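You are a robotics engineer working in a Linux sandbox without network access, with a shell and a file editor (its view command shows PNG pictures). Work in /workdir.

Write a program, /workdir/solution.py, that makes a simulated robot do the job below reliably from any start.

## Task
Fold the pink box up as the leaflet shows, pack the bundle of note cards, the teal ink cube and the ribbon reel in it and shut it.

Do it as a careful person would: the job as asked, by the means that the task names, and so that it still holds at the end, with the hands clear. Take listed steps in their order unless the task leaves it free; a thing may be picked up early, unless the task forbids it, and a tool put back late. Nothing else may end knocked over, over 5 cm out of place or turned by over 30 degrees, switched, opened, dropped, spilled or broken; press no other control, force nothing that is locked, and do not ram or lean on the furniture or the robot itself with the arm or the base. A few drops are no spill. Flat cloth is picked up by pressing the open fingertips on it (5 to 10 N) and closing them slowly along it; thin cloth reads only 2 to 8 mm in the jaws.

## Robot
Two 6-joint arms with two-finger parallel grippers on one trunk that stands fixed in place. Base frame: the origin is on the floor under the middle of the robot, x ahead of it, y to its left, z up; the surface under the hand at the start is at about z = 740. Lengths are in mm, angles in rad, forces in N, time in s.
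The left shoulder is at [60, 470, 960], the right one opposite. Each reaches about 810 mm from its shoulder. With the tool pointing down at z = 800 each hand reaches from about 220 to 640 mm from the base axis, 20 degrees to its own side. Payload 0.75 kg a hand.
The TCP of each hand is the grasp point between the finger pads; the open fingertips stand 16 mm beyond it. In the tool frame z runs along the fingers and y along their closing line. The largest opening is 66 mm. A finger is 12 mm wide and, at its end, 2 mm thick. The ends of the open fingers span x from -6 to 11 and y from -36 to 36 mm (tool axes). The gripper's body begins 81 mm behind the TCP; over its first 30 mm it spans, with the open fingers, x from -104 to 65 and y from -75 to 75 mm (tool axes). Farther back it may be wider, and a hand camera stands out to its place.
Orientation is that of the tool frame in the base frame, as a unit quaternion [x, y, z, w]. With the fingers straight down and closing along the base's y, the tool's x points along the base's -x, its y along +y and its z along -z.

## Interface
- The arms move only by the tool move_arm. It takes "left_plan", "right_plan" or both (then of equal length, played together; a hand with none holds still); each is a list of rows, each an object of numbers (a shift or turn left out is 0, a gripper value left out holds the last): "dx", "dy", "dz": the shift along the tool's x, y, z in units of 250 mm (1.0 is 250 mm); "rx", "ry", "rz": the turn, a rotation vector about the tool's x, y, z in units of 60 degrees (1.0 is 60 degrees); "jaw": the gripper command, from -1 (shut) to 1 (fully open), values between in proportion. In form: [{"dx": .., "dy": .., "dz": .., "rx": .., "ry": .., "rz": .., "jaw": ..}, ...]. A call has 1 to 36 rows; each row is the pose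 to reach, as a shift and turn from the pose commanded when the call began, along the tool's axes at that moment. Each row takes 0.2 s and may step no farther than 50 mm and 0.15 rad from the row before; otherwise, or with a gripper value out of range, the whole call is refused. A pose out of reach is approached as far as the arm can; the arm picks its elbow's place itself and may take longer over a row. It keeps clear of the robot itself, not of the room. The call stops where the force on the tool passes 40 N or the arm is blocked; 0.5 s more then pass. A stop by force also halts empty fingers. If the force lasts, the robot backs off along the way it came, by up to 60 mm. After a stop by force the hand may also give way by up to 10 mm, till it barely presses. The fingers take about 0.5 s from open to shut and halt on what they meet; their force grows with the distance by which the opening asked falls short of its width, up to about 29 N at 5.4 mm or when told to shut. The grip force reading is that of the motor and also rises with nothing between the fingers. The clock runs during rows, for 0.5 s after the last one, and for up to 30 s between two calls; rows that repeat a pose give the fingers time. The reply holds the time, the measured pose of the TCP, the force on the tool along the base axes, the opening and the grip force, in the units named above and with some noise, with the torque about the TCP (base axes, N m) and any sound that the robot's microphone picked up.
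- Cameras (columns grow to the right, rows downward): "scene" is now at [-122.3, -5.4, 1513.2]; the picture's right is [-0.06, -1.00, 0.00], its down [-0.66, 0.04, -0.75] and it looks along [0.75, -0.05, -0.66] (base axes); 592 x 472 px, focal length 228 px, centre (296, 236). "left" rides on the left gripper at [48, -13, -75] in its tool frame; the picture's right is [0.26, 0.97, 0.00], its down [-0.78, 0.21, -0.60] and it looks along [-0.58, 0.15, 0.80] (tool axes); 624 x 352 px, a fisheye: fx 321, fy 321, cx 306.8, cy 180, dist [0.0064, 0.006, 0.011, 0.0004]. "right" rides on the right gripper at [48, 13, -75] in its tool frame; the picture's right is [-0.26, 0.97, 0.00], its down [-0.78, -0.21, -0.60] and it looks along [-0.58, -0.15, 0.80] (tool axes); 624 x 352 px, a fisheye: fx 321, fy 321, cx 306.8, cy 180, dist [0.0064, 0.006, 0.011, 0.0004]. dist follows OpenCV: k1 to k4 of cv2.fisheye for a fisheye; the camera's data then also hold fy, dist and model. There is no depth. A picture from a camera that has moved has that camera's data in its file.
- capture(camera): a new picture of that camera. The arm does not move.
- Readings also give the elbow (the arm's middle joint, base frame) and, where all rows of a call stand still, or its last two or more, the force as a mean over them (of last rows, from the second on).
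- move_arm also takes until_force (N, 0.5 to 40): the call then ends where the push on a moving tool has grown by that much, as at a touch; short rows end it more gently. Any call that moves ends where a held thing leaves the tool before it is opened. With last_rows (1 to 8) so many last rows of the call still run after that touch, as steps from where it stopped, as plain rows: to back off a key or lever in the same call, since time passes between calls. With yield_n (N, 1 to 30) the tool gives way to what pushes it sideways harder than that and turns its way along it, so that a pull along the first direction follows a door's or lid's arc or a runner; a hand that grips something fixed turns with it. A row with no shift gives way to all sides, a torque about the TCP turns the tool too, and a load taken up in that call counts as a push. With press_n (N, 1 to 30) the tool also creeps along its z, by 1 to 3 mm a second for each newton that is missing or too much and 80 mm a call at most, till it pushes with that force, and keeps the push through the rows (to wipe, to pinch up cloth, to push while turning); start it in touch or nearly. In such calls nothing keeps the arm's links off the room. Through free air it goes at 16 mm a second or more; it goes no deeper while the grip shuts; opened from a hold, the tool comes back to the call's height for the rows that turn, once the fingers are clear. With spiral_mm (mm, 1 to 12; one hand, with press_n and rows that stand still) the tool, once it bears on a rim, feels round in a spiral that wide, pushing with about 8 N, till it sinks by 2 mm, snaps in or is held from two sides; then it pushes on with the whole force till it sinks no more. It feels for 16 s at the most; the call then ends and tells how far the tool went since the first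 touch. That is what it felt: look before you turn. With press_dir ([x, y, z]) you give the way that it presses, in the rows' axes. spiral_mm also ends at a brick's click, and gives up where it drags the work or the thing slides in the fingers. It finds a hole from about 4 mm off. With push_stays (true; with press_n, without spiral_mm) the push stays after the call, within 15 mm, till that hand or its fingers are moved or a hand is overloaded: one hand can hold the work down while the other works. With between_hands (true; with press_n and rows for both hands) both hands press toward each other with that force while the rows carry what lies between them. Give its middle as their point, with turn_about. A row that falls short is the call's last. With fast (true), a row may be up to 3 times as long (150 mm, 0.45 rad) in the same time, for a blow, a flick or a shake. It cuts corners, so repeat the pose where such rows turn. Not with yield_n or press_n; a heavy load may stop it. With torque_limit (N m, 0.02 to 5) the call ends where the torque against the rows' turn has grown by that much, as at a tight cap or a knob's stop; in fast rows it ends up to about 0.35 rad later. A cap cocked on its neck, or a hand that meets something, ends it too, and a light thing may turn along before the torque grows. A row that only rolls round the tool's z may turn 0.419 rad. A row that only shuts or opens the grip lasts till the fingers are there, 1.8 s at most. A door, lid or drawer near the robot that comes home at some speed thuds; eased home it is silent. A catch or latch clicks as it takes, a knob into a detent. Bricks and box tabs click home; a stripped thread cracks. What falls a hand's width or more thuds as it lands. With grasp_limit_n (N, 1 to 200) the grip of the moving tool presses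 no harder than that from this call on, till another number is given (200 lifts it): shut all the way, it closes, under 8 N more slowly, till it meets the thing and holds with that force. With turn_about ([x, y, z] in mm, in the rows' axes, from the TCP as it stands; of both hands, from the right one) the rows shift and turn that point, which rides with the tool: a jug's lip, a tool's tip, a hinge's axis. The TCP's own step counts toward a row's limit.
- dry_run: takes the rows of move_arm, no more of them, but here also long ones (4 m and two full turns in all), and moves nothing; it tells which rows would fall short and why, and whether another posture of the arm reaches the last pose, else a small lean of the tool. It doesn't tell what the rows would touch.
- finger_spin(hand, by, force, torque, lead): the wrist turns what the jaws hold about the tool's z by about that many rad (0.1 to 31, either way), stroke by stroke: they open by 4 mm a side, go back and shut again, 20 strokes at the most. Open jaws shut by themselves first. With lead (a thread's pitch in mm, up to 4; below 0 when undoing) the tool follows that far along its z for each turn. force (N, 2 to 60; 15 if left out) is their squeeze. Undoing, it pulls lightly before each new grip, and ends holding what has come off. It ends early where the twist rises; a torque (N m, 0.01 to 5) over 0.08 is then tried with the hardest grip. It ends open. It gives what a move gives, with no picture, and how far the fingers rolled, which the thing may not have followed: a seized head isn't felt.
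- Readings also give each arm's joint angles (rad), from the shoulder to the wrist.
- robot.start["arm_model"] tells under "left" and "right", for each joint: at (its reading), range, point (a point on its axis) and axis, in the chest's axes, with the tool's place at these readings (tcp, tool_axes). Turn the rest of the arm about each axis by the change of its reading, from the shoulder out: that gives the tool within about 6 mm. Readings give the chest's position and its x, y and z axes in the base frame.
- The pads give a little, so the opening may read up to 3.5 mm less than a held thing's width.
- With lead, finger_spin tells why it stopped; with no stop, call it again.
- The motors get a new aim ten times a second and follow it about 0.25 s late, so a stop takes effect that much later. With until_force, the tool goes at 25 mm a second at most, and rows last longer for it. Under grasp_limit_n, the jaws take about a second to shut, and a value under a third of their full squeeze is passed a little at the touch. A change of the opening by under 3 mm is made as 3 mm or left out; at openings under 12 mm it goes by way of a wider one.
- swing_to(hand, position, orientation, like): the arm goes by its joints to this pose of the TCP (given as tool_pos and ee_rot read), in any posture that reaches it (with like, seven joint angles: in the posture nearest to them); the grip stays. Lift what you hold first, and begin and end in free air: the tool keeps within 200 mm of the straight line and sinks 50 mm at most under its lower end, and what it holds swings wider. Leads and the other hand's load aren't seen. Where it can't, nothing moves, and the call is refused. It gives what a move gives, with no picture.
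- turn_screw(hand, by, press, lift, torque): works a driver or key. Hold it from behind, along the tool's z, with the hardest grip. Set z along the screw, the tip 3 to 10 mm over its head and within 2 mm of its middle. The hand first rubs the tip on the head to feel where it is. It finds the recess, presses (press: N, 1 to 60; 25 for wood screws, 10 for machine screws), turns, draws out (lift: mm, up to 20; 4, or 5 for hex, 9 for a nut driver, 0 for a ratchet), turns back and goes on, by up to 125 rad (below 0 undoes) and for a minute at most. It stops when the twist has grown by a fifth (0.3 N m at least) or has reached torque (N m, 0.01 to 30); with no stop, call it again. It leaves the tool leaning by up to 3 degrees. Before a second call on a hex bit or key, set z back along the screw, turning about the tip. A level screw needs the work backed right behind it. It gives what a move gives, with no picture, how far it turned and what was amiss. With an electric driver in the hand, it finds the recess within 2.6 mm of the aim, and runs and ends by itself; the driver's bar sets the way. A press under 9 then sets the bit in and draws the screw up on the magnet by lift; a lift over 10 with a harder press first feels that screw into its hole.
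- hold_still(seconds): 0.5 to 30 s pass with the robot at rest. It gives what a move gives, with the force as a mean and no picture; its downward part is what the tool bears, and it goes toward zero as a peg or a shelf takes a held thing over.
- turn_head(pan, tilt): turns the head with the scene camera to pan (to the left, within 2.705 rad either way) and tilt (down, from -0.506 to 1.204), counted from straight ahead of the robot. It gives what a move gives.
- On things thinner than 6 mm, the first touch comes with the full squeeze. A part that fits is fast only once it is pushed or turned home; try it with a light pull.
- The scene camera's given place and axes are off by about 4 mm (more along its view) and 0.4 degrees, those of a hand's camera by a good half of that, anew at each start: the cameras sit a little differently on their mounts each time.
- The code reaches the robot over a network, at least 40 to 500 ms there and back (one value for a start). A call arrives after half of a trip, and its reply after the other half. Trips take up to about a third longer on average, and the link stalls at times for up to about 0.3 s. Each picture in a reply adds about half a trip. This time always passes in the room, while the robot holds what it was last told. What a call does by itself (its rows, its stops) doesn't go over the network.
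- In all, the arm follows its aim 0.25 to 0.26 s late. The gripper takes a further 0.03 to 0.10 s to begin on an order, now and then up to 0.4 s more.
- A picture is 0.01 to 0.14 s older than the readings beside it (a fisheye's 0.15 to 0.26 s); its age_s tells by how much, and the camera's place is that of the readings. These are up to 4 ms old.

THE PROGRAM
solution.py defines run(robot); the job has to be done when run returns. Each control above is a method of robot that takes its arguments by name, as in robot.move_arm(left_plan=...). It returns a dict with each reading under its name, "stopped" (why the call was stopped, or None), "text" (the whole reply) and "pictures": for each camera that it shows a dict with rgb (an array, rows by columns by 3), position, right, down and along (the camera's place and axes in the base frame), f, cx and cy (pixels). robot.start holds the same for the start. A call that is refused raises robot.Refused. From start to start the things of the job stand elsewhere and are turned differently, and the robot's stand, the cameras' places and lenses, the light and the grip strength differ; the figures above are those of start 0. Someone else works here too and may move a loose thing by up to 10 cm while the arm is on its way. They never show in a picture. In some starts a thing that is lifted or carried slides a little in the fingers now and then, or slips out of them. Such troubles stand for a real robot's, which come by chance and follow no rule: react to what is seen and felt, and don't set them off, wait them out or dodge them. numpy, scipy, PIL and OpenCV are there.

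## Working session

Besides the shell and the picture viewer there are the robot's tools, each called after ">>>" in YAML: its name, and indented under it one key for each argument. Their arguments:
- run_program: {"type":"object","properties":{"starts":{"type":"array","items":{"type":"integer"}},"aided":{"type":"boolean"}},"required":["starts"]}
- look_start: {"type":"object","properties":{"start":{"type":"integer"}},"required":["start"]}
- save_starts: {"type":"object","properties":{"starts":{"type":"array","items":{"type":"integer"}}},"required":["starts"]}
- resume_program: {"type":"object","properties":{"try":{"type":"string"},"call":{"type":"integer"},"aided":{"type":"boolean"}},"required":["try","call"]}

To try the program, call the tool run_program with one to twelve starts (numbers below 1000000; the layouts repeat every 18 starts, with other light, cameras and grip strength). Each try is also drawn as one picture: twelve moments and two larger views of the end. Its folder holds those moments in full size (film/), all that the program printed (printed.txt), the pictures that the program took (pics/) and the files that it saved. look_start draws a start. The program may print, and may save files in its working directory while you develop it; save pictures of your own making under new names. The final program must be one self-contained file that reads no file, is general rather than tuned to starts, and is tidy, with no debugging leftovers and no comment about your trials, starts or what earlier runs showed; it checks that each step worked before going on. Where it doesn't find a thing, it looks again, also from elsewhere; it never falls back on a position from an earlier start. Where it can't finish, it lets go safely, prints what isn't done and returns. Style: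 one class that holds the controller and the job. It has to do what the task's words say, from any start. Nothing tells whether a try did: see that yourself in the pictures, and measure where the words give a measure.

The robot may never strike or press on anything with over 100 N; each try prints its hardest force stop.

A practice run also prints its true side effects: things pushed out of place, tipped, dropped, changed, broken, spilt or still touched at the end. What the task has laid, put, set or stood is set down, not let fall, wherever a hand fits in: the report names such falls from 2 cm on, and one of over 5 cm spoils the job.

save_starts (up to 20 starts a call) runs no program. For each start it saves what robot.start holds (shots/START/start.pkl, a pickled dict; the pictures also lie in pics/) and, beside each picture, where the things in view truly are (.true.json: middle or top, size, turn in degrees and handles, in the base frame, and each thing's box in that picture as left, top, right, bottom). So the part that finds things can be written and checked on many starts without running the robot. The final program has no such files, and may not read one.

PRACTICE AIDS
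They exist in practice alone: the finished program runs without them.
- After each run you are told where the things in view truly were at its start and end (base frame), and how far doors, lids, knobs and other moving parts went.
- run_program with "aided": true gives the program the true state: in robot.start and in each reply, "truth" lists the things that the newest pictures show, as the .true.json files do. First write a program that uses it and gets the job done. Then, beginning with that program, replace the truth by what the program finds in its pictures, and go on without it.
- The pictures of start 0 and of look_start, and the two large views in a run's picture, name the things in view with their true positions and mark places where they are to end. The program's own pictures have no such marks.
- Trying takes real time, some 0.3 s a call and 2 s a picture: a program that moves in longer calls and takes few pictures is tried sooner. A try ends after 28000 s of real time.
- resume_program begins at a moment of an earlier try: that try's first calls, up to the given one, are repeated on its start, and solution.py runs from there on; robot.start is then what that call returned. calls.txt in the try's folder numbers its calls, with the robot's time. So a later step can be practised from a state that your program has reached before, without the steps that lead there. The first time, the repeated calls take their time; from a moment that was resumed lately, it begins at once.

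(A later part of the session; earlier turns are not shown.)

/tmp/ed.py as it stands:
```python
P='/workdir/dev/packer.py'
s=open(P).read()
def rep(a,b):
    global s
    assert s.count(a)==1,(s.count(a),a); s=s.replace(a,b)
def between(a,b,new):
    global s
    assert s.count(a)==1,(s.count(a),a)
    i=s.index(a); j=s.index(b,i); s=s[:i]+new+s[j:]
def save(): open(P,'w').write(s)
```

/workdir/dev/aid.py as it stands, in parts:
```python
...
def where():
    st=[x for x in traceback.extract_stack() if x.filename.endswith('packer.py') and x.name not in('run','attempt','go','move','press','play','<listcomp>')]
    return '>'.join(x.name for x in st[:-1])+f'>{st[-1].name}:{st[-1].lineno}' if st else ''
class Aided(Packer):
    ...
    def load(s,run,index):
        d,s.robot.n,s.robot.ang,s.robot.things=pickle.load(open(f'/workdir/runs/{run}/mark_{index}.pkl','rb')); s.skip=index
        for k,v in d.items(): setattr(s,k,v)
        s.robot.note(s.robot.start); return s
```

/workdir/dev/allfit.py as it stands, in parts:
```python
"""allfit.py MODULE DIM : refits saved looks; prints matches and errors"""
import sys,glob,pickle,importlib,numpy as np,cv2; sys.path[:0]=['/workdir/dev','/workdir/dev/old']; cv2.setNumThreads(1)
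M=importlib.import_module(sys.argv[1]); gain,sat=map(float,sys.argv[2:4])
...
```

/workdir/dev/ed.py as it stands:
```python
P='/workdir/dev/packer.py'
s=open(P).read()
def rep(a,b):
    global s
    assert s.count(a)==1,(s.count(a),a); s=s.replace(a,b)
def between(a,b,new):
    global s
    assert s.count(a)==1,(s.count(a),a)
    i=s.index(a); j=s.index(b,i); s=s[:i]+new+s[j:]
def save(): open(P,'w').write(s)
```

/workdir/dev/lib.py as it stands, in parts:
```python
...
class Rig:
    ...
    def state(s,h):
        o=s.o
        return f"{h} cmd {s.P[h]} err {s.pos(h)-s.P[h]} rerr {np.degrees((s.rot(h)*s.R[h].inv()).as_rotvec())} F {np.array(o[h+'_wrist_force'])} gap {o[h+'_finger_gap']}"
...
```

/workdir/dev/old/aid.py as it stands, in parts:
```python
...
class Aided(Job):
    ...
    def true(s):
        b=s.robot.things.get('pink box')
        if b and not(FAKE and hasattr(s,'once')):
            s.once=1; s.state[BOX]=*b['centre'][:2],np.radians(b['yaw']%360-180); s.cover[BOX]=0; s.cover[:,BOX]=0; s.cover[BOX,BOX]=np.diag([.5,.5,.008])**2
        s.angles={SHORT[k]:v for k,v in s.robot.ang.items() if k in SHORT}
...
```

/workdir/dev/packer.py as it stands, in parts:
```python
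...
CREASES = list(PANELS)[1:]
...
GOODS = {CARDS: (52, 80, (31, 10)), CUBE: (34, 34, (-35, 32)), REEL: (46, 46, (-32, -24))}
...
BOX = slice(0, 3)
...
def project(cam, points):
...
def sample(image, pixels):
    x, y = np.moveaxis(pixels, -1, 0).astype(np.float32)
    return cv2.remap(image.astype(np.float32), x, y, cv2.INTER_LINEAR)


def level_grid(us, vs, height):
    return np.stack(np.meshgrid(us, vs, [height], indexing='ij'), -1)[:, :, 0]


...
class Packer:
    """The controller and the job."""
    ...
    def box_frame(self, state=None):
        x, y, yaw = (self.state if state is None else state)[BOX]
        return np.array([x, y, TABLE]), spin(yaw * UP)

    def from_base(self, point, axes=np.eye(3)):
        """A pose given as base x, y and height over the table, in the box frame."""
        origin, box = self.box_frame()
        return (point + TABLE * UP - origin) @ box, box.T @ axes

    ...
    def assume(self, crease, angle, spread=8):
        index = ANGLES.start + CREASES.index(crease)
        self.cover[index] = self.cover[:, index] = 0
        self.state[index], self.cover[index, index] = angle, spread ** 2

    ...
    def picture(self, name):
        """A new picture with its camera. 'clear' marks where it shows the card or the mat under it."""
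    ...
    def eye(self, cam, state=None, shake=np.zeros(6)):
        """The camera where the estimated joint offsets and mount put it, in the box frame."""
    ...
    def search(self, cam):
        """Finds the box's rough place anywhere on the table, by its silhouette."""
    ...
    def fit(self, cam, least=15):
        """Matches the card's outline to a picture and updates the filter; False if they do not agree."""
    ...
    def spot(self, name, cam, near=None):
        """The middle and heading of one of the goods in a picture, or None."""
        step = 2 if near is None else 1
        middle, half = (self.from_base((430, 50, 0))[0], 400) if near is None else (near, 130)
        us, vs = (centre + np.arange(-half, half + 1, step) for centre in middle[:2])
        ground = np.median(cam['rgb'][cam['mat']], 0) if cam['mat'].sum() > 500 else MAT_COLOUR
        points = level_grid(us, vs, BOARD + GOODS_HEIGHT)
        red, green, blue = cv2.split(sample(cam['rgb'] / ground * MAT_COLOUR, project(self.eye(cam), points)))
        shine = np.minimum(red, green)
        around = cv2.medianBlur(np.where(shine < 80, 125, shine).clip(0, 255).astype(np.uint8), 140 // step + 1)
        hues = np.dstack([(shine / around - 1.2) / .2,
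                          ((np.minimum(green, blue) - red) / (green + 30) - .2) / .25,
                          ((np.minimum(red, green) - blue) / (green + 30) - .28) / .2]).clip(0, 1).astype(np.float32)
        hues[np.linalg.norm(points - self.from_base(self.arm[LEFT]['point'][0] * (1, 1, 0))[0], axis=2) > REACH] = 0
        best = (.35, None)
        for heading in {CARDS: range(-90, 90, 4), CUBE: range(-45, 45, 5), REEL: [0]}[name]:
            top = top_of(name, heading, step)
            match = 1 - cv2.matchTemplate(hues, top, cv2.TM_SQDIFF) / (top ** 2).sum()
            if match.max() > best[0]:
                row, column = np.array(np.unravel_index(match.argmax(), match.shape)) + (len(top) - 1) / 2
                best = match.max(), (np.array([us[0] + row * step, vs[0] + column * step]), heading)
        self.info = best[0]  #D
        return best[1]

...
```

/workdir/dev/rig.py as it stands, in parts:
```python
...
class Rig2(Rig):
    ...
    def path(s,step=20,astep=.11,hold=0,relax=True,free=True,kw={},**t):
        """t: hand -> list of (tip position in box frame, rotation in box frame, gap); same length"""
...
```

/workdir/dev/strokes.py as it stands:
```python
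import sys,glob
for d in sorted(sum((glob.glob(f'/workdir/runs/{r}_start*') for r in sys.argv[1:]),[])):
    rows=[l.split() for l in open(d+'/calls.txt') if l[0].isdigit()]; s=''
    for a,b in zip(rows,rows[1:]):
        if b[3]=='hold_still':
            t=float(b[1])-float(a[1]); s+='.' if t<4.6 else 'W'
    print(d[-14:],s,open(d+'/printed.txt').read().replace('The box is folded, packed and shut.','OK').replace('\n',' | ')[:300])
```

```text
truly, at the start (base frame, mm): pink box middle [363.0, -128.0, 741.0], turned -166.0 degrees; bundle of note cards middle [544.0, 159.0, 757.0], turned -107.0 degrees; pink box inside top [364.0, -130.0, 743.0], turned -166.0 degrees; teal ink cube middle [456.0, 185.0, 757.0], turned -107.0 degrees; ribbon reel middle [383.0, 207.0, 757.0], turned -107.0 degrees; pink box back wall middle [390.0, -233.0, 741.0], turned to -0.0 degrees (shut 90.0, open 0.0); pink box left side middle [478.0, -99.0, 741.0], turned to 0.0 degrees (shut 90.0, open 0.0); pink box left back ear middle [504.0, -204.0, 741.0], turned to 0.0 degrees (shut 90.0, open 0.0); pink box right side middle [249.0, -157.0, 741.0], turned to 0.0 degrees (shut 90.0, open 0.0); pink box front wall middle [337.0, -23.0, 741.0], turned to -0.0 degrees (shut 90.0, open 0.0); pink box right back ear middle [275.0, -262.0, 741.0], turned to 0.0 degrees (shut 90.0, open 0.0); pink box lid middle [415.0, -333.0, 741.0], turned to 0.0 degrees (shut 90.0, open 0.0); pink box wall top middle [329.0, 6.0, 741.0], turned to -0.0 degrees (shut 90.0, open 0.0); pink box left front ear middle [451.0, 5.0, 741.0], turned to -0.0 degrees (shut 90.0, open 0.0); pink box right front ear middle [223.0, -53.0, 741.0], turned to -0.0 degrees (shut 90.0, open 0.0); pink box left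 lid wing middle [520.0, -310.0, 741.0], turned to 0.0 degrees (shut 90.0, open 0.0)
truly, at the end (base frame, mm): pink box middle [352.0, -79.0, 741.0], turned 178.0 degrees; bundle of note cards middle [383.0, -68.0, 751.0], turned 177.0 degrees; teal ink cube middle [317.0, -46.0, 751.0], turned 177.0 degrees; folded yellow t-shirt middle [381.0, 411.0, 792.0], turned -90.0 degrees; folded yellow t-shirt middle [387.0, 405.0, 771.0], turned -89.0 degrees; folded yellow t-shirt middle [390.0, 409.0, 750.0], turned -91.0 degrees; order board middle [469.0, 181.0, 744.0], turned -107.0 degrees; teal letter peg middle [407.0, -767.0, 762.0], turned -90.0 degrees; purple letter peg middle [473.0, -767.0, 762.0], turned -90.0 degrees; pink box back wall middle [349.0, -161.0, 768.0], turned to 87.7 degrees (shut 90.0, open 0.0); brown letter peg middle [407.0, -807.0, 762.0], turned -90.0 degrees; yellow letter peg middle [473.0, -807.0, 762.0], turned -90.0 degrees; pink box leaflet middle [732.0, -369.0, 873.0], turned -100.0 degrees; red letter peg middle [407.0, -847.0, 762.0], turned -90.0 degrees; pink box wall top middle [355.0, 0.0, 795.0], turned to 80.7 degrees (shut 90.0, open 0.0); pink box lid middle [352.0, -86.0, 792.0], turned to 94.1 degrees (shut 90.0, open 0.0)
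truly, parts that move: pink box back wall turns from 90 (shut) to 0 (open) degrees: -0 at the start, -1.8 to 90.5 on the way, 87.7 at the end; pink box left side turns from 90 (shut) to 0 (open) degrees: 0 at the start, 0 to 143.2 on the way, 89.6 at the end; pink box left back ear turns from 90 (shut) to 0 (open) degrees: 0 at the start, -19 to 147.4 on the way, 89.5 at the end; pink box right side turns from 90 (shut) to 0 (open) degrees: 0 at the start, 0 to 146 on the way, 89.6 at the end; pink box front wall turns from 90 (shut) to 0 (open) degrees: -0 at the start, -3 to 90.8 on the way, 89.5 at the end; pink box right back ear turns from 90 (shut) to 0 (open) degrees: 0 at the start, -27.1 to 147.5 on the way, 89.5 at the end; pink box lid turns from 90 (shut) to 0 (open) degrees: 0 at the start, -3.7 to 94.2 on the way, 94.1 at the end; pink box wall top turns from 90 (shut) to 0 (open) degrees: -0 at the start, -0.6 to 97.2 on the way, 80.7 at the end
The box is folded, packed and shut.

start 247: the program ran to its end; ended at 1330 s after 580 calls; force stops 0; side effects: none; picture: runs/101_start247/film.png
truly, at the start (base frame, mm): pink box middle [381.0, -105.0, 741.0], turned 169.0 degrees; bundle of note cards middle [337.0, 164.0, 757.0], turned 107.0 degrees; pink box inside top [381.0, -107.0, 743.0], turned 169.0 degrees; teal ink cube middle [425.0, 191.0, 757.0], turned 107.0 degrees; ribbon reel middle [498.0, 214.0, 757.0], turned 107.0 degrees; order board middle [412.0, 187.0, 744.0], turned 107.0 degrees; folded yellow t-shirt middle [381.0, 411.0, 792.0], turned -90.0 degrees; folded yellow t-shirt middle [387.0, 405.0, 771.0], turned -89.0 degrees; pink box inner wall middle [414.0, 59.0, 741.0], turned to -0.0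 degrees (shut 90.0, open 0.0); folded yellow t-shirt middle [390.0, 409.0, 750.0], turned -91.0 degrees; pink box right side middle [265.0, -83.0, 741.0], turned to 0.0 degrees (shut 90.0, open 0.0); pink box wall top middle [408.0, 30.0, 741.0], turned to -0.0 degrees (shut 90.0, open 0.0); pink box right front ear middle [286.0, 23.0, 741.0], turned to -0.0 degrees (shut 90.0, open 0.0); pink box right back ear middle [245.0, -188.0, 741.0], turned to 0.0 degrees (shut 90.0, open 0.0); pink box front wall middle [402.0, 1.0, 741.0], turned to -0.0 degrees (shut 90.0, open 0.0); pink box back wall middle [360.0, -212.0, 741.0], turned to -0.0 degrees (shut 90.0, open 0.0)
truly, at the end (base frame, mm): pink box middle [347.0, -70.0, 741.0], turned -180.0 degrees; bundle of note cards middle [379.0, -55.0, 751.0], turned -1.0 degrees; teal ink cube middle [313.0, -37.0, 751.0], turned 1.0 degrees; folded yellow t-shirt middle [381.0, 411.0, 792.0], turned -90.0 degrees; folded yellow t-shirt middle [387.0, 405.0, 771.0], turned -89.0 degrees; folded yellow t-shirt middle [390.0, 409.0, 750.0], turned -91.0 degrees; order board middle [412.0, 187.0, 744.0], turned 107.0 degrees; pink box leaflet middle [685.0, -377.0, 873.0], turned -109.0 degrees; teal letter peg middle [407.0, -767.0, 762.0], turned -90.0 degrees; purple letter peg middle [473.0, -767.0, 762.0], turned -90.0 degrees; pink box back wall middle [348.0, -152.0, 768.0], turned to 87.7 degrees (shut 90.0, open 0.0); brown letter peg middle [407.0, -807.0, 762.0], turned -90.0 degrees; yellow letter peg middle [473.0, -807.0, 762.0], turned -90.0 degrees; red letter peg middle [407.0, -847.0, 762.0], turned -90.0 degrees; pink box wall top middle [347.0, 9.0, 795.0], turned to 80.2 degrees (shut 90.0, open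 0.0); pink box lid middle [347.0, -77.0, 791.0], turned to 94.7 degrees (shut 90.0, open 0.0)
truly, parts that move: pink box inner wall turns from 90 (shut) to 0 (open) degrees: -0 at the start, -1.4 to 109.5 on the way, 98.9 at the end; pink box right side turns from 90 (shut) to 0 (open) degrees: 0 at the start, 0 to 146.2 on the way, 89.7 at the end; pink box wall top turns from 90 (shut) to 0 (open) degrees: -0 at the start, -0.6 to 97.1 on the way, 80.2 at the end; pink box right front ear turns from 90 (shut) to 0 (open) degrees: -0 at the start, -27.6 to 146.9 on the way, 89.6 at the end; pink box right back ear turns from 90 (shut) to 0 (open) degrees: 0 at the start, -27.5 to 145.7 on the way, 89.5 at the end; pink box front wall turns from 90 (shut) to 0 (open) degrees: -0 at the start, -1.5 to 90.8 on the way, 89.6 at the end; pink box back wall turns from 90 (shut) to 0 (open) degrees: -0 at the start, -0.9 to 90.5 on the way, 87.7 at the end; pink box right lid wing turns from 90 (shut) to 0 (open) degrees: 0 at the start, 0 to 153.5 on the way, 89.3 at the end
pack the ribbon reel: the ribbon reel is not in the left hand
The box is folded, packed and shut.

start 257: the program ran to its end; ended at 1174 s after 505 calls; force stops 0; side effects: none; picture: runs/101_start257/film.png
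truly, at the start (base frame, mm): pink box middle [409.0, -114.0, 741.0], turned -176.0 degrees; bundle of note cards middle [460.0, 163.0, 757.0], turned -86.0 degrees; pink box inside top [409.0, -116.0, 743.0], turned -176.0 degrees; teal ink cube middle [369.0, 157.0, 757.0], turned -86.0 degrees; ribbon reel middle [293.0, 151.0, 757.0], turned -86.0 degrees; folded yellow t-shirt middle [381.0, 411.0, 792.0], turned -90.0 degrees; folded yellow t-shirt middle [387.0, 405.0, 771.0], turned -89.0 degrees; folded yellow t-shirt middle [390.0, 410.0, 750.0], turned -91.0 degrees; order board middle [382.0, 158.0, 744.0], turned -86.0 degrees; pink box right side middle [291.0, -122.0, 741.0], turned to 0.0 degrees (shut 90.0, open 0.0); pink box right front ear middle [284.0, -15.0, 741.0], turned to -0.0 degrees (shut 90.0, open 0.0); pink box front wall middle [402.0, -6.0, 741.0], turned to -0.0 degrees (shut 90.0, open 0.0); pink box right back ear middle [298.0, -229.0, 741.0], turned to 0.0 degrees (shut 90.0, open 0.0); pink box back wall middle [416.0, -222.0, 741.0], turned to -0.0 degrees (shut 90.0, open 0.0); pink box wall top middle [400.0, 24.0, 741.0], turned to -0.0 degrees (shut 90.0, open 0.0); pink box inner wall middle [398.0, 53.0, 741.0], turned to -0.0 degrees (shut 90.0, open 0.0)
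truly, at the end (base frame, mm): pink box middle [350.0, -72.0, 741.0], turned -180.0 degrees; bundle of note cards middle [379.0, -60.0, 751.0], turned 179.0 degrees; teal ink cube middle [314.0, -40.0, 751.0], turned -180.0 degrees; folded yellow t-shirt middle [381.0, 411.0, 792.0], turned -90.0 degrees; folded yellow t-shirt middle [387.0, 405.0, 771.0], turned -89.0 degrees; folded yellow t-shirt middle [390.0, 410.0, 750.0], turned -91.0 degrees; order board middle [382.0, 158.0, 744.0], turned -86.0 degrees; pink box leaflet middle [673.0, -375.0, 873.0], turned -100.0 degrees; teal letter peg middle [407.0, -767.0, 762.0], turned -90.0 degrees; purple letter peg middle [473.0, -767.0, 762.0], turned -90.0 degrees; pink box back wall middle [350.0, -154.0, 768.0], turned to 87.7 degrees (shut 90.0, open 0.0); brown letter peg middle [407.0, -807.0, 762.0], turned -90.0 degrees; yellow letter peg middle [473.0, -807.0, 762.0], turned -90.0 degrees; red letter peg middle [407.0, -847.0, 762.0], turned -90.0 degrees; pink box wall top middle [350.0, 7.0, 795.0], turned to 80.5 degrees (shut 90.0, open 0.0); grey letter peg middle [473.0, -847.0, 762.0], turned -90.0 degrees
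truly, parts that move: pink box right side turns from 90 (shut) to 0 (open) degrees: 0 at the start, 0 to 146.8 on the way, 89.6 at the end; pink box right front ear turns from 90 (shut) to 0 (open) degrees: -0 at the start, -27.9 to 147.4 on the way, 89.6 at the end; pink box front wall turns from 90 (shut) to 0 (open) degrees: -0 at the start, -2.2 to 90.7 on the way, 89.5 at the end; pink box right back ear turns from 90 (shut) to 0 (open) degrees: 0 at the start, -27.9 to 146.1 on the way, 89.5 at the end; pink box back wall turns from 90 (shut) to 0 (open) degrees: -0 at the start, -0.8 to 90.5 on the way, 87.7 at the end; pink box wall top turns from 90 (shut) to 0 (open) degrees: -0 at the start, -0.2 to 97.2 on the way, 80.5 at the end; pink box inner wall turns from 90 (shut) to 0 (open) degrees: -0 at the start, -1.4 to 110 on the way, 98.7 at the end; pink box left side turns from 90 (shut) to 0 (open) degrees: 0 at the start, 0 to 142.7 on the way, 89.6 at the end
The box is folded, packed and shut.

start 203: the program ran to its end; ended at 1127 s after 487 calls; force stops 0; side effects: none; picture: runs/101_start203/film.png
truly, at the start (base frame, mm): pink box middle [409.0, -114.0, 741.0], turned -176.0 degrees; bundle of note cards middle [460.0, 163.0, 757.0], turned -86.0 degrees; pink box inside top [409.0, -116.0, 743.0], turned -176.0 degrees; teal ink cube middle [369.0, 157.0, 757.0], turned -86.0 degrees; ribbon reel middle [293.0, 151.0, 757.0], turned -86.0 degrees; folded yellow t-shirt middle [381.0, 411.0, 792.0], turned -90.0 degrees; folded yellow t-shirt middle [387.0, 405.0, 771.0], turned -89.0 degrees; folded yellow t-shirt middle [390.0, 409.0, 750.0], turned -91.0 degrees; order board middle [383.0, 158.0, 744.0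], turned -86.0 degrees; pink box right front ear middle [284.0, -15.0, 741.0], turned to -0.0 degrees (shut 90.0, open 0.0); pink box right side middle [291.0, -122.0, 741.0], turned to 0.0 degrees (shut 90.0, open 0.0); pink box inner wall middle [398.0, 53.0, 741.0], turned to -0.0 degrees (shut 90.0, open 0.0); yellow t-shirt middle [728.0, 249.0, 772.0], its own corners (two of the hem, then the upper outer ends) [[649.0, 245.0, 741.0], [721.0, 253.0, 741.0], [777.0, 151.0, 741.0], [673.0, 326.0, 741.0]], the middle of its top edge [812.0, 227.0, 745.0], 20% lying open; pink box front wall middle [402.0, -6.0, 741.0], turned to -0.0 degrees (shut 90.0, open 0.0); pink box wall top middle [400.0, 23.0, 741.0], turned to -0.0 degrees (shut 90.0, open 0.0); pink box right back ear middle [298.0, -230.0, 741.0], turned to 0.0 degrees (shut 90.0, open 0.0)
truly, at the end (base frame, mm): pink box middle [352.0, -78.0, 741.0], turned -180.0 degrees; bundle of note cards middle [381.0, -68.0, 751.0], turned 178.0 degrees; teal ink cube middle [316.0, -47.0, 751.0], turned 179.0 degrees; folded yellow t-shirt middle [381.0, 411.0, 792.0], turned -90.0 degrees; folded yellow t-shirt middle [387.0, 405.0, 771.0], turned -89.0 degrees; folded yellow t-shirt middle [390.0, 409.0, 750.0], turned -91.0 degrees; order board middle [383.0, 157.0, 744.0], turned -86.0 degrees; pink box leaflet middle [673.0, -376.0, 873.0], turned -100.0 degrees; teal letter peg middle [407.0, -767.0, 762.0], turned -90.0 degrees; purple letter peg middle [473.0, -767.0, 762.0], turned -90.0 degrees; pink box back wall middle [352.0, -161.0, 768.0], turned to 87.7 degrees (shut 90.0, open 0.0); brown letter peg middle [407.0, -807.0, 762.0], turned -90.0 degrees; pink box right back ear middle [290.0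, -157.0, 768.0], turned to 89.5 degrees (shut 90.0, open 0.0); yellow letter peg middle [473.0, -807.0, 762.0], turned -90.0 degrees; red letter peg middle [407.0, -847.0, 762.0], turned -90.0 degrees; pink box wall top middle [352.0, 1.0, 795.0], turned to 79.8 degrees (shut 90.0, open 0.0)
truly, parts that move: pink box right front ear turns from 90 (shut) to 0 (open) degrees: -0 at the start, -27.9 to 146.5 on the way, 89.6 at the end; pink box right side turns from 90 (shut) to 0 (open) degrees: 0 at the start, 0 to 146.9 on the way, 89.6 at the end; pink box inner wall turns from 90 (shut) to 0 (open) degrees: -0 at the start, -1.5 to 109.7 on the way, 99.3 at the end; pink box front wall turns from 90 (shut) to 0 (open) degrees: -0 at the start, -3.7 to 90.9 on the way, 89.6 at the end; pink box wall top turns from 90 (shut) to 0 (open) degrees: -0 at the start, -0.1 to 97.2 on the way, 79.8 at the end; pink box right back ear turns from 90 (shut) to 0 (open) degrees: 0 at the start, -27.9 to 146.4 on the way, 89.5 at the end; pink box back wall turns from 90 (shut) to 0 (open) degrees: -0 at the start, -0.6 to 90.5 on the way, 87.7 at the end; pink box lid flap turns from 90 (shut) to 0 (open) degrees: 0 at the start, -27.2 to 101.9 on the way, 85.4 at the end
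The box is folded, packed and shut.

start 209: the program ran to its end; ended at 1239 s after 500 calls; force stops 0; side effects: none; picture: runs/101_start209/film.png
truly, at the start (base frame, mm): pink box middle [363.0, -128.0, 741.0], turned -166.0 degrees; bundle of note cards middle [544.0, 159.0, 757.0], turned -107.0 degrees; pink box inside top [364.0, -130.0, 743.0], turned -166.0 degrees; teal ink cube middle [456.0, 185.0, 757.0], turned -107.0 degrees; ribbon reel middle [383.0, 207.0, 757.0], turned -107.0 degrees; pink box right side middle [249.0, -157.0, 741.0], turned to 0.0 degrees (shut 90.0, open 0.0); pink box front wall middle [337.0, -23.0, 741.0], turned to -0.0 degrees (shut 90.0, open 0.0); pink box inner wall middle [322.0, 34.0, 741.0], turned to -0.0 degrees (shut 90.0, open 0.0); pink box back wall middle [390.0, -233.0, 741.0], turned to -0.0 degrees (shut 90.0, open 0.0); pink box right front ear middle [223.0, -53.0, 741.0], turned to -0.0 degrees (shut 90.0, open 0.0); pink box right back ear middle [275.0, -262.0, 741.0], turned to 0.0 degrees (shut 90.0, open 0.0); pink box wall top middle [329.0, 6.0, 741.0], turned to -0.0 degrees (shut 90.0, open 0.0); order board middle [469.0, 181.0, 744.0], turned -107.0 degrees; pink box left side middle [478.0, -99.0, 741.0], turned to 0.0 degrees (shut 90.0, open 0.0); pink box left front ear middle [451.0, 5.0, 741.0], turned to -0.0 degrees (shut 90.0, open 0.0); pink box left back ear middle [504.0, -204.0, 741.0], turned to 0.0 degrees (shut 90.0, open 0.0)
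truly, at the end (base frame, mm): pink box middle [354.0, -82.0, 741.0], turned -180.0 degrees; bundle of note cards middle [387.0, -68.0, 751.0], turned -179.0 degrees; teal ink cube middle [319.0, -51.0, 751.0], turned 179.0 degrees; folded yellow t-shirt middle [381.0, 411.0, 792.0], turned -90.0 degrees; folded yellow t-shirt middle [387.0, 405.0, 771.0], turned -89.0 degrees; folded yellow t-shirt middle [390.0, 409.0, 750.0], turned -91.0 degrees; order board middle [470.0, 181.0, 744.0], turned -107.0 degrees; teal letter peg middle [407.0, -767.0, 762.0], turned -90.0 degrees; purple letter peg middle [473.0, -767.0, 762.0], turned -90.0 degrees; brown letter peg middle [407.0, -807.0, 762.0], turned -90.0 degrees; yellow letter peg middle [473.0, -807.0, 762.0], turned -90.0 degrees; pink box leaflet middle [732.0, -369.0, 873.0], turned -100.0 degrees; red letter peg middle [407.0, -847.0, 762.0], turned -90.0 degrees; pink box lid middle [354.0, -89.0, 792.0], turned to 94.1 degrees (shut 90.0, open 0.0); grey letter peg middle [473.0, -847.0, 762.0], turned -90.0 degrees; pink box wall top middle [353.0, -4.0, 795.0], turned to 80.0 degrees (shut 90.0, open 0.0)
truly, parts that move: pink box right side turns from 90 (shut) to 0 (open) degrees: 0 at the start, 0 to 146.8 on the way, 89.6 at the end; pink box front wall turns from 90 (shut) to 0 (open) degrees: -0 at the start, -2.3 to 90.8 on the way, 89.6 at the end; pink box inner wall turns from 90 (shut) to 0 (open) degrees: -0 at the start, -1.5 to 110.9 on the way, 99.6 at the end; pink box back wall turns from 90 (shut) to 0 (open) degrees: -0 at the start, -1.8 to 90.5 on the way, 87.7 at the end; pink box right front ear turns from 90 (shut) to 0 (open) degrees: -0 at the start, -27.9 to 145.8 on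 the way, 89.6 at the end; pink box right back ear turns from 90 (shut) to 0 (open) degrees: 0 at the start, -27.9 to 146.1 on the way, 89.5 at the end; pink box wall top turns from 90 (shut) to 0 (open) degrees: -0 at the start, -0.2 to 97.3 on the way, 80 at the end; pink box left side turns from 90 (shut) to 0 (open) degrees: 0 at the start, 0 to 143.3 on the way, 89.6 at the end
The box is folded, packed and shut.

start 246: the program ran to its end; ended at 1253 s after 540 calls; force stops 0; side effects: none; picture: runs/101_start246/film.png
truly, at the start (base frame, mm): pink box middle [354.0, 5.0, 741.0], turned -156.0 degrees; bundle of note cards middle [515.0, 237.0, 757.0], turned -111.0 degrees; pink box inside top [355.0, 3.0, 743.0], turned -156.0 degrees; teal ink cube middle [429.0, 269.0, 757.0], turned -111.0 degrees; ribbon reel middle [358.0, 296.0, 757.0], turned -111.0 degrees; pink box back wall middle [398.0, -94.0, 741.0], turned to -0.0 degrees (shut 90.0, open 0.0); pink box right side middle [246.0, -42.0, 741.0], turned to -0.0 degrees (shut 90.0, open 0.0); pink box right back ear middle [289.0, -141.0, 741.0], turned to 0.0 degrees (shut 90.0, open 0.0); folded yellow t-shirt middle [381.0, 511.0, 792.0], turned -90.0 degrees; folded yellow t-shirt middle [387.0, 505.0, 771.0], turned -89.0 degrees; order board middle [442.0, 264.0, 744.0], turned -111.0 degrees; pink box left side middle [463.0, 52.0, 741.0], turned to 0.0 degrees (shut 90.0, open 0.0); pink box left back ear middle [505.0, -46.0, 741.0], turned to 0.0 degrees (shut 90.0, open 0.0); pink box front wall middle [311.0, 104.0, 741.0], turned to -0.0 degrees (shut 90.0, open 0.0); pink box lid middle [439.0, -189.0, 741.0], turned to 0.0 degrees (shut 90.0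, open 0.0); pink box inner wall middle [287.0, 158.0, 741.0], turned to -0.0 degrees (shut 90.0, open 0.0)
truly, at the end (base frame, mm): pink box middle [349.0, -76.0, 741.0], turned -177.0 degrees; bundle of note cards middle [381.0, -67.0, 751.0], turned -178.0 degrees; teal ink cube middle [312.0, -49.0, 751.0], turned -176.0 degrees; folded yellow t-shirt middle [381.0, 511.0, 792.0], turned -90.0 degrees; folded yellow t-shirt middle [387.0, 505.0, 771.0], turned -89.0 degrees; folded yellow t-shirt middle [390.0, 509.0, 750.0], turned -91.0 degrees; teal letter peg middle [407.0, -667.0, 762.0], turned -90.0 degrees; order board middle [442.0, 264.0, 744.0], turned -111.0 degrees; purple letter peg middle [473.0, -667.0, 762.0], turned -90.0 degrees; brown letter peg middle [407.0, -707.0, 762.0], turned -90.0 degrees; yellow letter peg middle [473.0, -707.0, 762.0], turned -90.0 degrees; red letter peg middle [407.0, -747.0, 762.0], turned -90.0 degrees; grey letter peg middle [473.0, -747.0, 762.0], turned -90.0 degrees; letter rack middle [440.0, -747.0, 749.0], turned -90.0 degrees; pink letter peg middle [407.0, -788.0, 762.0], turned -90.0 degrees; pink box back wall middle [353.0, -159.0, 768.0], turned to 88.2 degrees (shut 90.0, open 0.0)
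truly, parts that move: pink box back wall turns from 90 (shut) to 0 (open) degrees: -0 at the start, -0.4 to 90.5 on the way, 88.2 at the end; pink box right side turns from 90 (shut) to 0 (open) degrees: -0 at the start, -0 to 146.8 on the way, 89.6 at the end; pink box right back ear turns from 90 (shut) to 0 (open) degrees: 0 at the start, -27.9 to 147.9 on the way, 89.5 at the end; pink box left side turns from 90 (shut) to 0 (open) degrees: 0 at the start, 0 to 142.2 on the way, 89.6 at the end; pink box left back ear turns from 90 (shut) to 0 (open) degrees: 0 at the start, -16.2 to 147.1 on the way, 89.5 at the end; pink box front wall turns from 90 (shut) to 0 (open) degrees: -0 at the start, -3.2 to 90.8 on the way, 89.6 at the end; pink box lid turns from 90 (shut) to 0 (open) degrees: 0 at the start, -5.7 to 94.2 on the way, 94.2 at the end; pink box inner wall turns from 90 (shut) to 0 (open) degrees: -0 at the start, -1.6 to 109.9 on the way, 99.5 at the end
The box is folded, packed and shut.
```

```bash
cd /workdir; python3 dev/ends.py 101; cat dev/ends.py; python3 dev/strokes.py 101; ls runs/101_start165/pics/*.png | tail -22 | xargs -n1 basename | tr '\n' ' '
```

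```text
"""Sheets of the packed tray and the shut box for each start of a run."""
import sys,glob,json,numpy as np
from PIL import Image,ImageDraw
run=sys.argv[1]; dirs=sorted(glob.glob(f'/workdir/runs/{run}_start*'))
def crop(f):
    c=json.load(open(f[:-4]+'.json')); p=np.array([365,-60,770])-np.array(c['position'])
    x,y,z=(p@np.array(c[k]) for k in('right','down','along')); u,v=c['cx']+c['f']*x/z,c['cy']+c['f']*y/z
    return Image.open(f).convert('RGB').crop((int(u-72),int(v-48),int(u+48),int(v+42))).resize((320,240),Image.LANCZOS)
S=Image.new('RGB',(1280,240*((len(dirs)+1)//2)))
for i,d in enumerate(dirs):
    fs=sorted(glob.glob(d+'/pics/*_scene.png'))
    for k,f in enumerate((fs[-4],fs[-1])):
        im=crop(f); ImageDraw.Draw(im).text((3,3),d.split('start')[1]+' '+f[-13:-10],fill=(255,255,0)); S.paste(im,(640*(i%2)+320*k,240*(i//2)))
S.save('/tmp/ends.png')
s/101_start165 ..W..WWWWW..........WWWWWW lift the front wall: the panel does not come up | OK | 
s/101_start203 ..W..WWWWW..WWWWWW OK | 
s/101_start209 ..W..WWWWW...WWWWWW OK | 
s/101_start214 ..W..WWWWW...WWWWWW OK | 
s/101_start216 ..W..WWWWW....WWWWWW OK | 
s/101_start227 ..W..WWWWW....WWWWWW OK | 
s/101_start230 ..W..WWWWW.................WWWWWW lift the front wall: the panel does not come up | lift the front wall: the panel does not come up | OK | 
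s/101_start232 ..W..WWWWW....WWWWWW OK | 
s/101_start233 ..W..WWWWW..WWWWWW OK | 
s/101_start246 ..W..WWWWW...WWWWWW OK | 
s/101_start247 ..W..WWWWW.....WWWWWW pack the ribbon reel: the ribbon reel is not in the left hand | OK | 
s/101_start257 ..W..WWWWW...WWWWWW OK | 
518_right.png 520_scene.png 521_right.png 529_scene.png 530_right.png 537_scene.png 538_scene.png 540_left.png 555_scene.png 556_scene.png 557_scene.png 558_scene.png 560_left.png 575_scene.png 576_scene.png 577_scene.png 578_scene.png 581_scene.png 582_left.png 597_scene.png 598_left.png 624_scene.png 
```

View /tmp/ends.png

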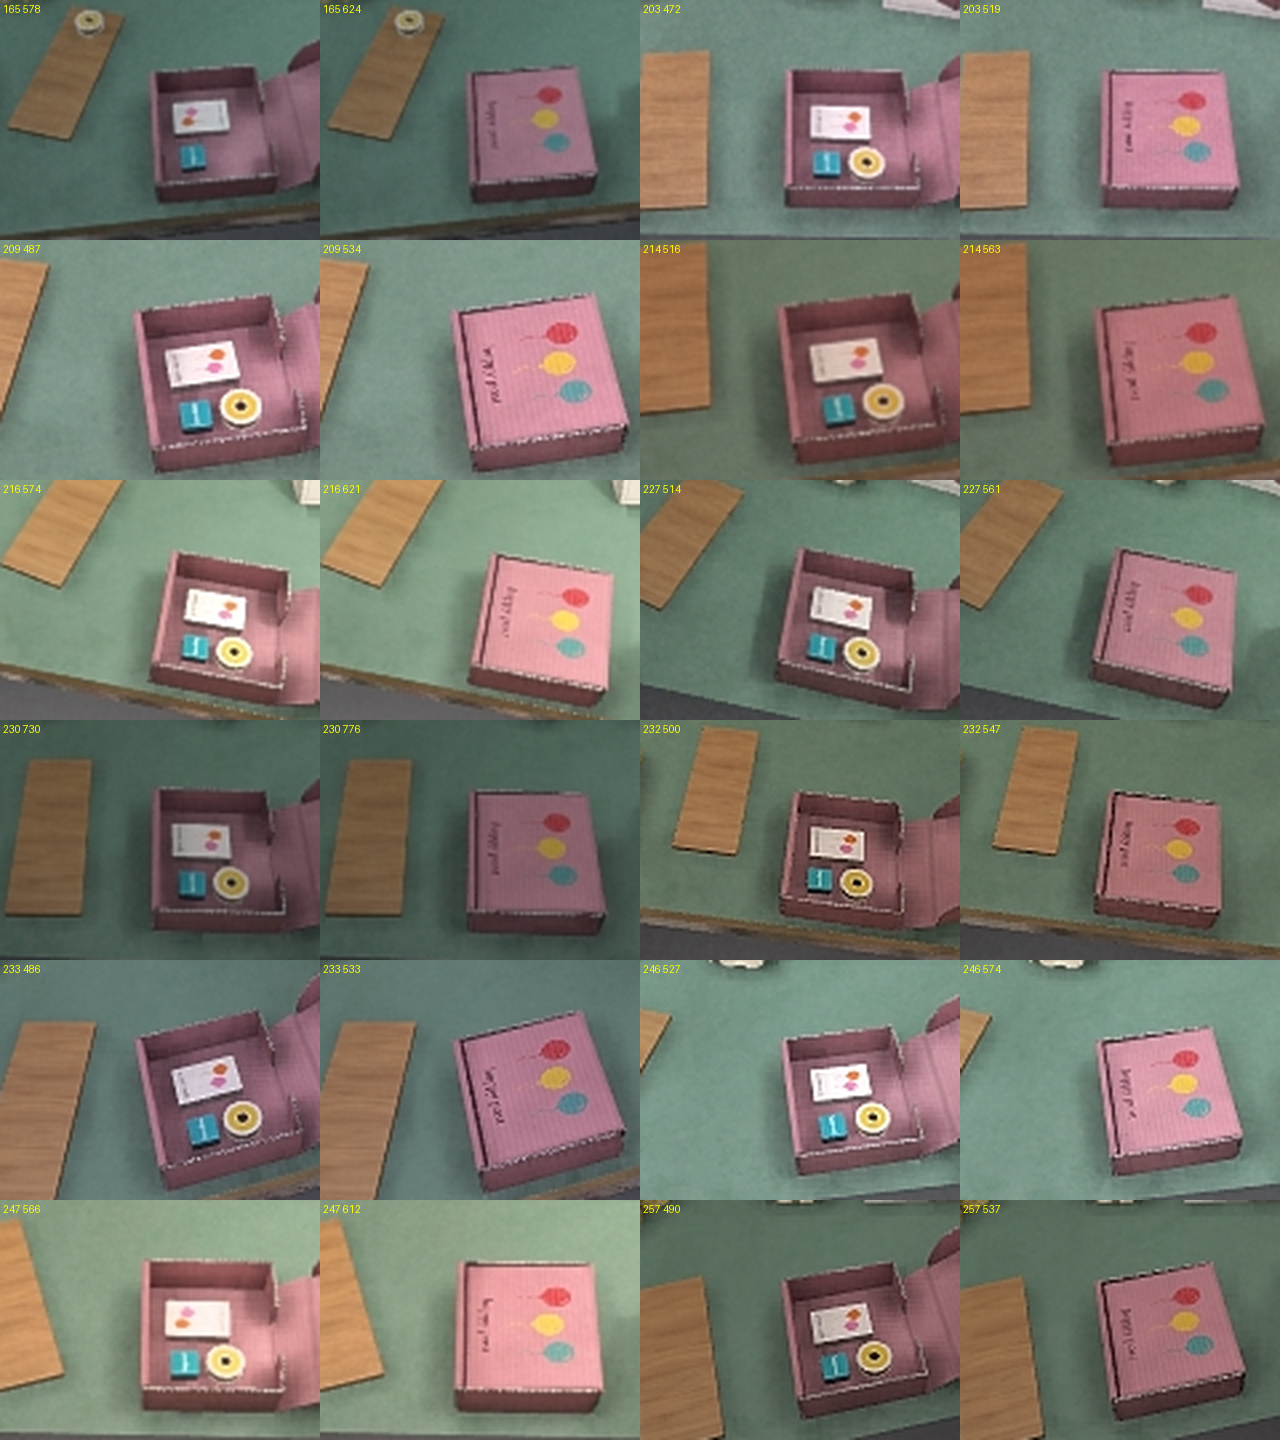

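```bash
cd /workdir; cat > dev/goods.py <<'E'
"""Replays the search for the goods on scene pictures of unaided runs."""
import sys,json,pickle,glob; sys.path.insert(0,'/workdir/dev')
import packer
from packer import *
from PIL import Image
class R:
    start=pickle.load(open('/workdir/shots/0/start.pkl','rb'))
    def capture(s,camera):
        d=json.load(open(s.p[:-4]+'.json')); d['rgb']=np.array(Image.open(s.p).convert('RGB')); return {'pictures':{camera:d}}
def make(path):
    r=R(); P=Packer(r); r.p=path
    for k in CREASES: P.assume(k,89,2)
    for k,a in (('rim',82),('inner',98),('back',38),('lid',3),('flap',58)): P.assume(k,a,5)
    P.state[BOX]=350,-82,0; cam=P.picture('scene'); P.search(cam); ok=P.fit(cam)
    return P,cam,ok
if __name__=='__main__':
    P,cam,ok=make(sys.argv[1]); print(ok,P.state[BOX])
    keep=[]; mt=cv2.matchTemplate
    def spy(a,b,c): m=mt(a,b,c); keep.append((a,1-m/(b**2).sum())); return m
    cv2.matchTemplate=spy
    for n in GOODS: print(n,P.spot(n,cam),P.info)
    hues,m=keep[-1]; print('at the reel',m[280:,200:].max())
    us=np.arange(-400,401,2); mid=P.from_base((430,50,0))[0]
    top=sample(cam['rgb'],project(P.eye(cam),level_grid(us+mid[0],us+mid[1],25)))
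    W=np.hstack([top,hues*255])[60:340].clip(0,255).astype(np.uint8); Image.fromarray(W).resize((1283,448)).save('/tmp/a.png')
E
python3 dev/goods.py runs/101_start165/pics/578_scene.png
```

```text
True [ 3.57765893e+02 -7.87485578e+01 -8.02552863e-03]
bundle of note cards (array([29.19851709,  7.32412225]), 86) 0.7892864
teal ink cube (array([-38.80148291,  25.32412225]), 5) 0.92645514
ribbon reel (array([-57.80148291, -29.67587775]), 0) 0.5609164
at the reel 0.41513884
```

View /tmp/a.png

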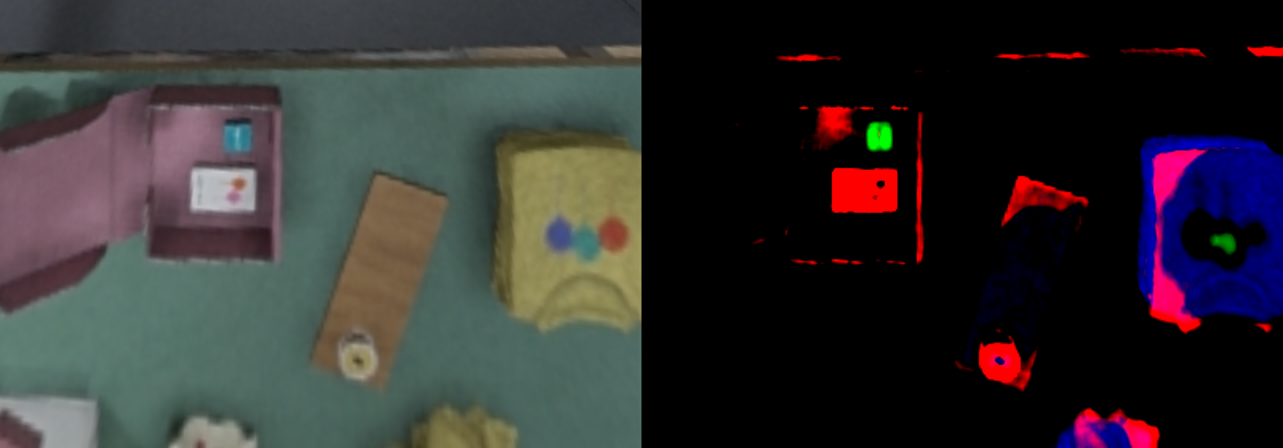

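```bash
cd /workdir; export OMP_NUM_THREADS=1 OPENBLAS_NUM_THREADS=1; cat > dev/goodset.py <<'E'
"""Collects rectified views of the goods from stored runs."""
import sys; sys.path.insert(0,'/workdir/dev')
from goods import *
import os
cv2.setNumThreads(1)
out=[]
runs=[d for r in ('083','084','085','087','094','097','101') for d in sorted(glob.glob(f'/workdir/runs/{r}_start*'))][int(sys.argv[1])::2]
for d in runs:
    fs=sorted(glob.glob(d+'/pics/*.png')); num=lambda f:int(os.path.basename(f).split('_')[0]); n=int(d.split('start')[1])
    lastright=max([num(f) for f in fs if 'right' in f] or [0]); fs=[f for f in fs if num(f)>lastright]
    if lastright<350 or len(fs)<8: continue
    T={t['name']:t for c in ('scene','left','right') for t in json.load(open(f'/workdir/shots/{n%18}/pics/000_{c}.true.json'))['things']}
    P=None
    for a,b in zip(fs,fs[1:]):
        if 'scene' in a and 'left' in b and num(b)-num(a)>=2 and fs.index(a) and num(a)-num(fs[fs.index(a)-1])==1 or b==fs[-5]:
            f=a if b!=fs[-5] else fs[-6]
            if 'scene' not in f: continue
            P,cam,ok=make(f)
            if not ok: print('no fit',f); continue
            o,B=P.box_frame(); true={k:((np.array(T[k]['centre'])-o)@B)[:2] for k in GOODS if k in T}
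            out.append(dict(f=f,left=b if 'left' in b else None,state=P.state.copy(),true=true))
pickle.dump(out,open(f'/tmp/goodset{sys.argv[1]}.pkl','wb')); print(len(out))
E
time (python3 dev/goodset.py 0 & python3 dev/goodset.py 1; wait)
```

```text
162
162
real	1m8.206s
user	2m12.339s
sys	0m0.665s
```

```bash
cd /workdir/dev; cp packer.py old/packer_101.py; cat > goodeval.py <<'E'
"""goodeval.py MODULE [gain sat]: score of the true match and of the best false one, for each of the goods."""
import sys,importlib,pickle,json,numpy as np,cv2; sys.path[:0]=['/workdir/dev','/workdir/dev/old']; cv2.setNumThreads(1)
from PIL import Image
M=importlib.import_module(sys.argv[1]); gain,sat=map(float,sys.argv[2:4] or (1,1))
class R:
    start=pickle.load(open('/workdir/shots/0/start.pkl','rb'))
    def capture(s,camera):
        d=json.load(open(s.p[:-4]+'.json')); x=np.array(Image.open(s.p).convert('RGB')).astype(float); m=x.mean(2,keepdims=True)
        d['rgb']=np.round((m+(x-m)*sat)*gain).clip(0,255).astype(np.uint8); return {'pictures':{camera:d}}
D=[e for k in (0,1) for e in pickle.load(open(f'/tmp/goodset{k}.pkl','rb'))]
keep=[]; mt=cv2.matchTemplate
def spy(a,b,c): m=mt(a,b,c); k=len(b)//2; keep.append(np.pad(1-m/(b**2).sum(),(k,len(b)-1-k),constant_values=-9)); return m
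cv2.matchTemplate=spy
res={n:[] for n in M.GOODS}; near={n:[] for n in M.GOODS}
for i,e in enumerate(D):
    r=R(); P=M.Packer(r); P.state=e['state']; r.p=e['f']; cam=P.picture('scene'); mid=P.from_base((430,50,0))[0]; us=np.arange(-400,401,2)
    U,V=np.meshgrid(us+mid[0],us+mid[1],indexing='ij'); names=list(M.GOODS)
    for name in names:
        if name==M.CARDS and i%3 or name not in e['true']: continue
        keep.clear(); f=P.spot(name,cam); m=np.max(keep,0)
        spots=[np.hypot(U-c[0],V-c[1]) for c in (e['true'][name],M.GOODS[name][2])]; k=int(np.argmax([m[s<14].max() for s in spots]))
        good=m[spots[k]<14].max(); mm=np.where(spots[k]>55,m,-9); j=np.unravel_index(mm.argmax(),m.shape)
        res[name].append((good,mm.max(),k,e['f'][14:].replace('/pics',''),int(U[j]),int(V[j])))
for n,a in res.items():
    g,b=np.array([x[:2] for x in a]).T; print(n,len(a),'true',np.percentile(g,[0,2,10,50]).round(2),'false',np.percentile(b,[50,90,98,100]).round(2),'margin',np.percentile(g-b,[0,2,10,50]).round(2))
    for x in sorted(a,key=lambda x:x[0]-x[1])[:4]: print('    %.2f %.2f'%x[:2],*x[2:])
E
cat > /tmp/e.py <<'E'
from ed import *
rep("""        shine = np.minimum(red, green)
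""","""        shine, rose = np.minimum(red, green), (red + blue - 2 * green) / (green + 30)
""")
rep("""        hues = np.dstack([(shine / around - 1.2) / .2,
""","""        hues = np.dstack([np.minimum((shine / around - 1.2) / .2, (.3 - rose) / .12),
""")
rep("""                          ((np.minimum(red, green) - blue) / (green + 30) - .28) / .2]).clip(0, 1).astype(np.float32)
""","""                          (np.minimum(-rose, (red - blue) / (green + 30)) - .1) / .15]).clip(0, 1).astype(np.float32)
""")
save()
E
PYTHONPATH=. python3 /tmp/e.py; export OMP_NUM_THREADS=1 OPENBLAS_NUM_THREADS=1; time (python3 goodeval.py packer_101 > /tmp/o1 & python3 goodeval.py packer > /tmp/o2; wait); cat /tmp/o1; echo; cat /tmp/o2
```

```text
bundle of note cards 108 true [0.11 0.5  0.56 0.81] false [0.46 0.54 0.62 0.67] margin [-0.27  0.01  0.07  0.34]
    0.11 0.37 0 085_start128/459_scene.png 153 211
    0.50 0.51 1 083_start22/490_scene.png 347 107
    0.50 0.49 1 087_start141/611_scene.png -33 192
    0.53 0.52 1 101_start232/500_scene.png 5 183
teal ink cube 324 true [-0.02  0.81  0.87  0.91] false [0.29 0.37 0.4  0.92] margin [-0.94  0.44  0.53  0.63]
    -0.02 0.92 0 097_start163/490_scene.png 79 283
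    -0.00 0.89 0 085_start121/508_scene.png -8 247
    0.41 0.27 0 084_start114/517_scene.png 54 496
    0.75 0.33 0 085_start128/459_scene.png 103 451
ribbon reel 324 true [0.08 0.53 0.62 0.75] false [0.43 0.48 0.52 0.85] margin [-0.76  0.08  0.2   0.33]
    0.08 0.85 1 094_start141/632_scene.png 61 174
    0.30 0.84 0 084_start110/511_scene.png 71 189
    0.27 0.71 0 101_start247/548_scene.png 76 260
    0.44 0.56 0 101_start165/578_scene.png -56 -28

bundle of note cards 108 true [0.04 0.41 0.47 0.72] false [0.37 0.49 0.53 0.6 ] margin [-0.22 -0.06  0.09  0.35]
    0.04 0.26 0 085_start128/459_scene.png -58 -4
    0.40 0.50 1 083_start22/490_scene.png 347 107
    0.46 0.53 1 094_start134/514_scene.png 351 102
    0.44 0.46 0 083_start29/436_scene.png 299 63
teal ink cube 324 true [-0.04  0.41  0.57  0.84] false [0.   0.   0.04 0.71] margin [-0.73  0.41  0.55  0.83]
    -0.02 0.71 1 085_start121/508_scene.png -8 247
    -0.04 0.64 1 097_start163/490_scene.png 79 281
    -0.04 0.31 1 084_start114/517_scene.png 134 170
    0.36 0.00 0 083_start29/456_scene.png -290 -232
ribbon reel 324 true [0.08 0.19 0.34 0.59] false [0.37 0.46 0.5  0.65] margin [-0.52 -0.15  0.    0.23]
    0.08 0.61 1 094_start141/632_scene.png 61 174
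    0.32 0.65 0 084_start110/511_scene.png 71 189
    0.21 0.48 1 101_start247/548_scene.png 76 260
    0.12 0.32 0 083_start29/456_scene.png -60 1
real	4m48.506s
user	9m26.054s
sys	0m3.128s
```

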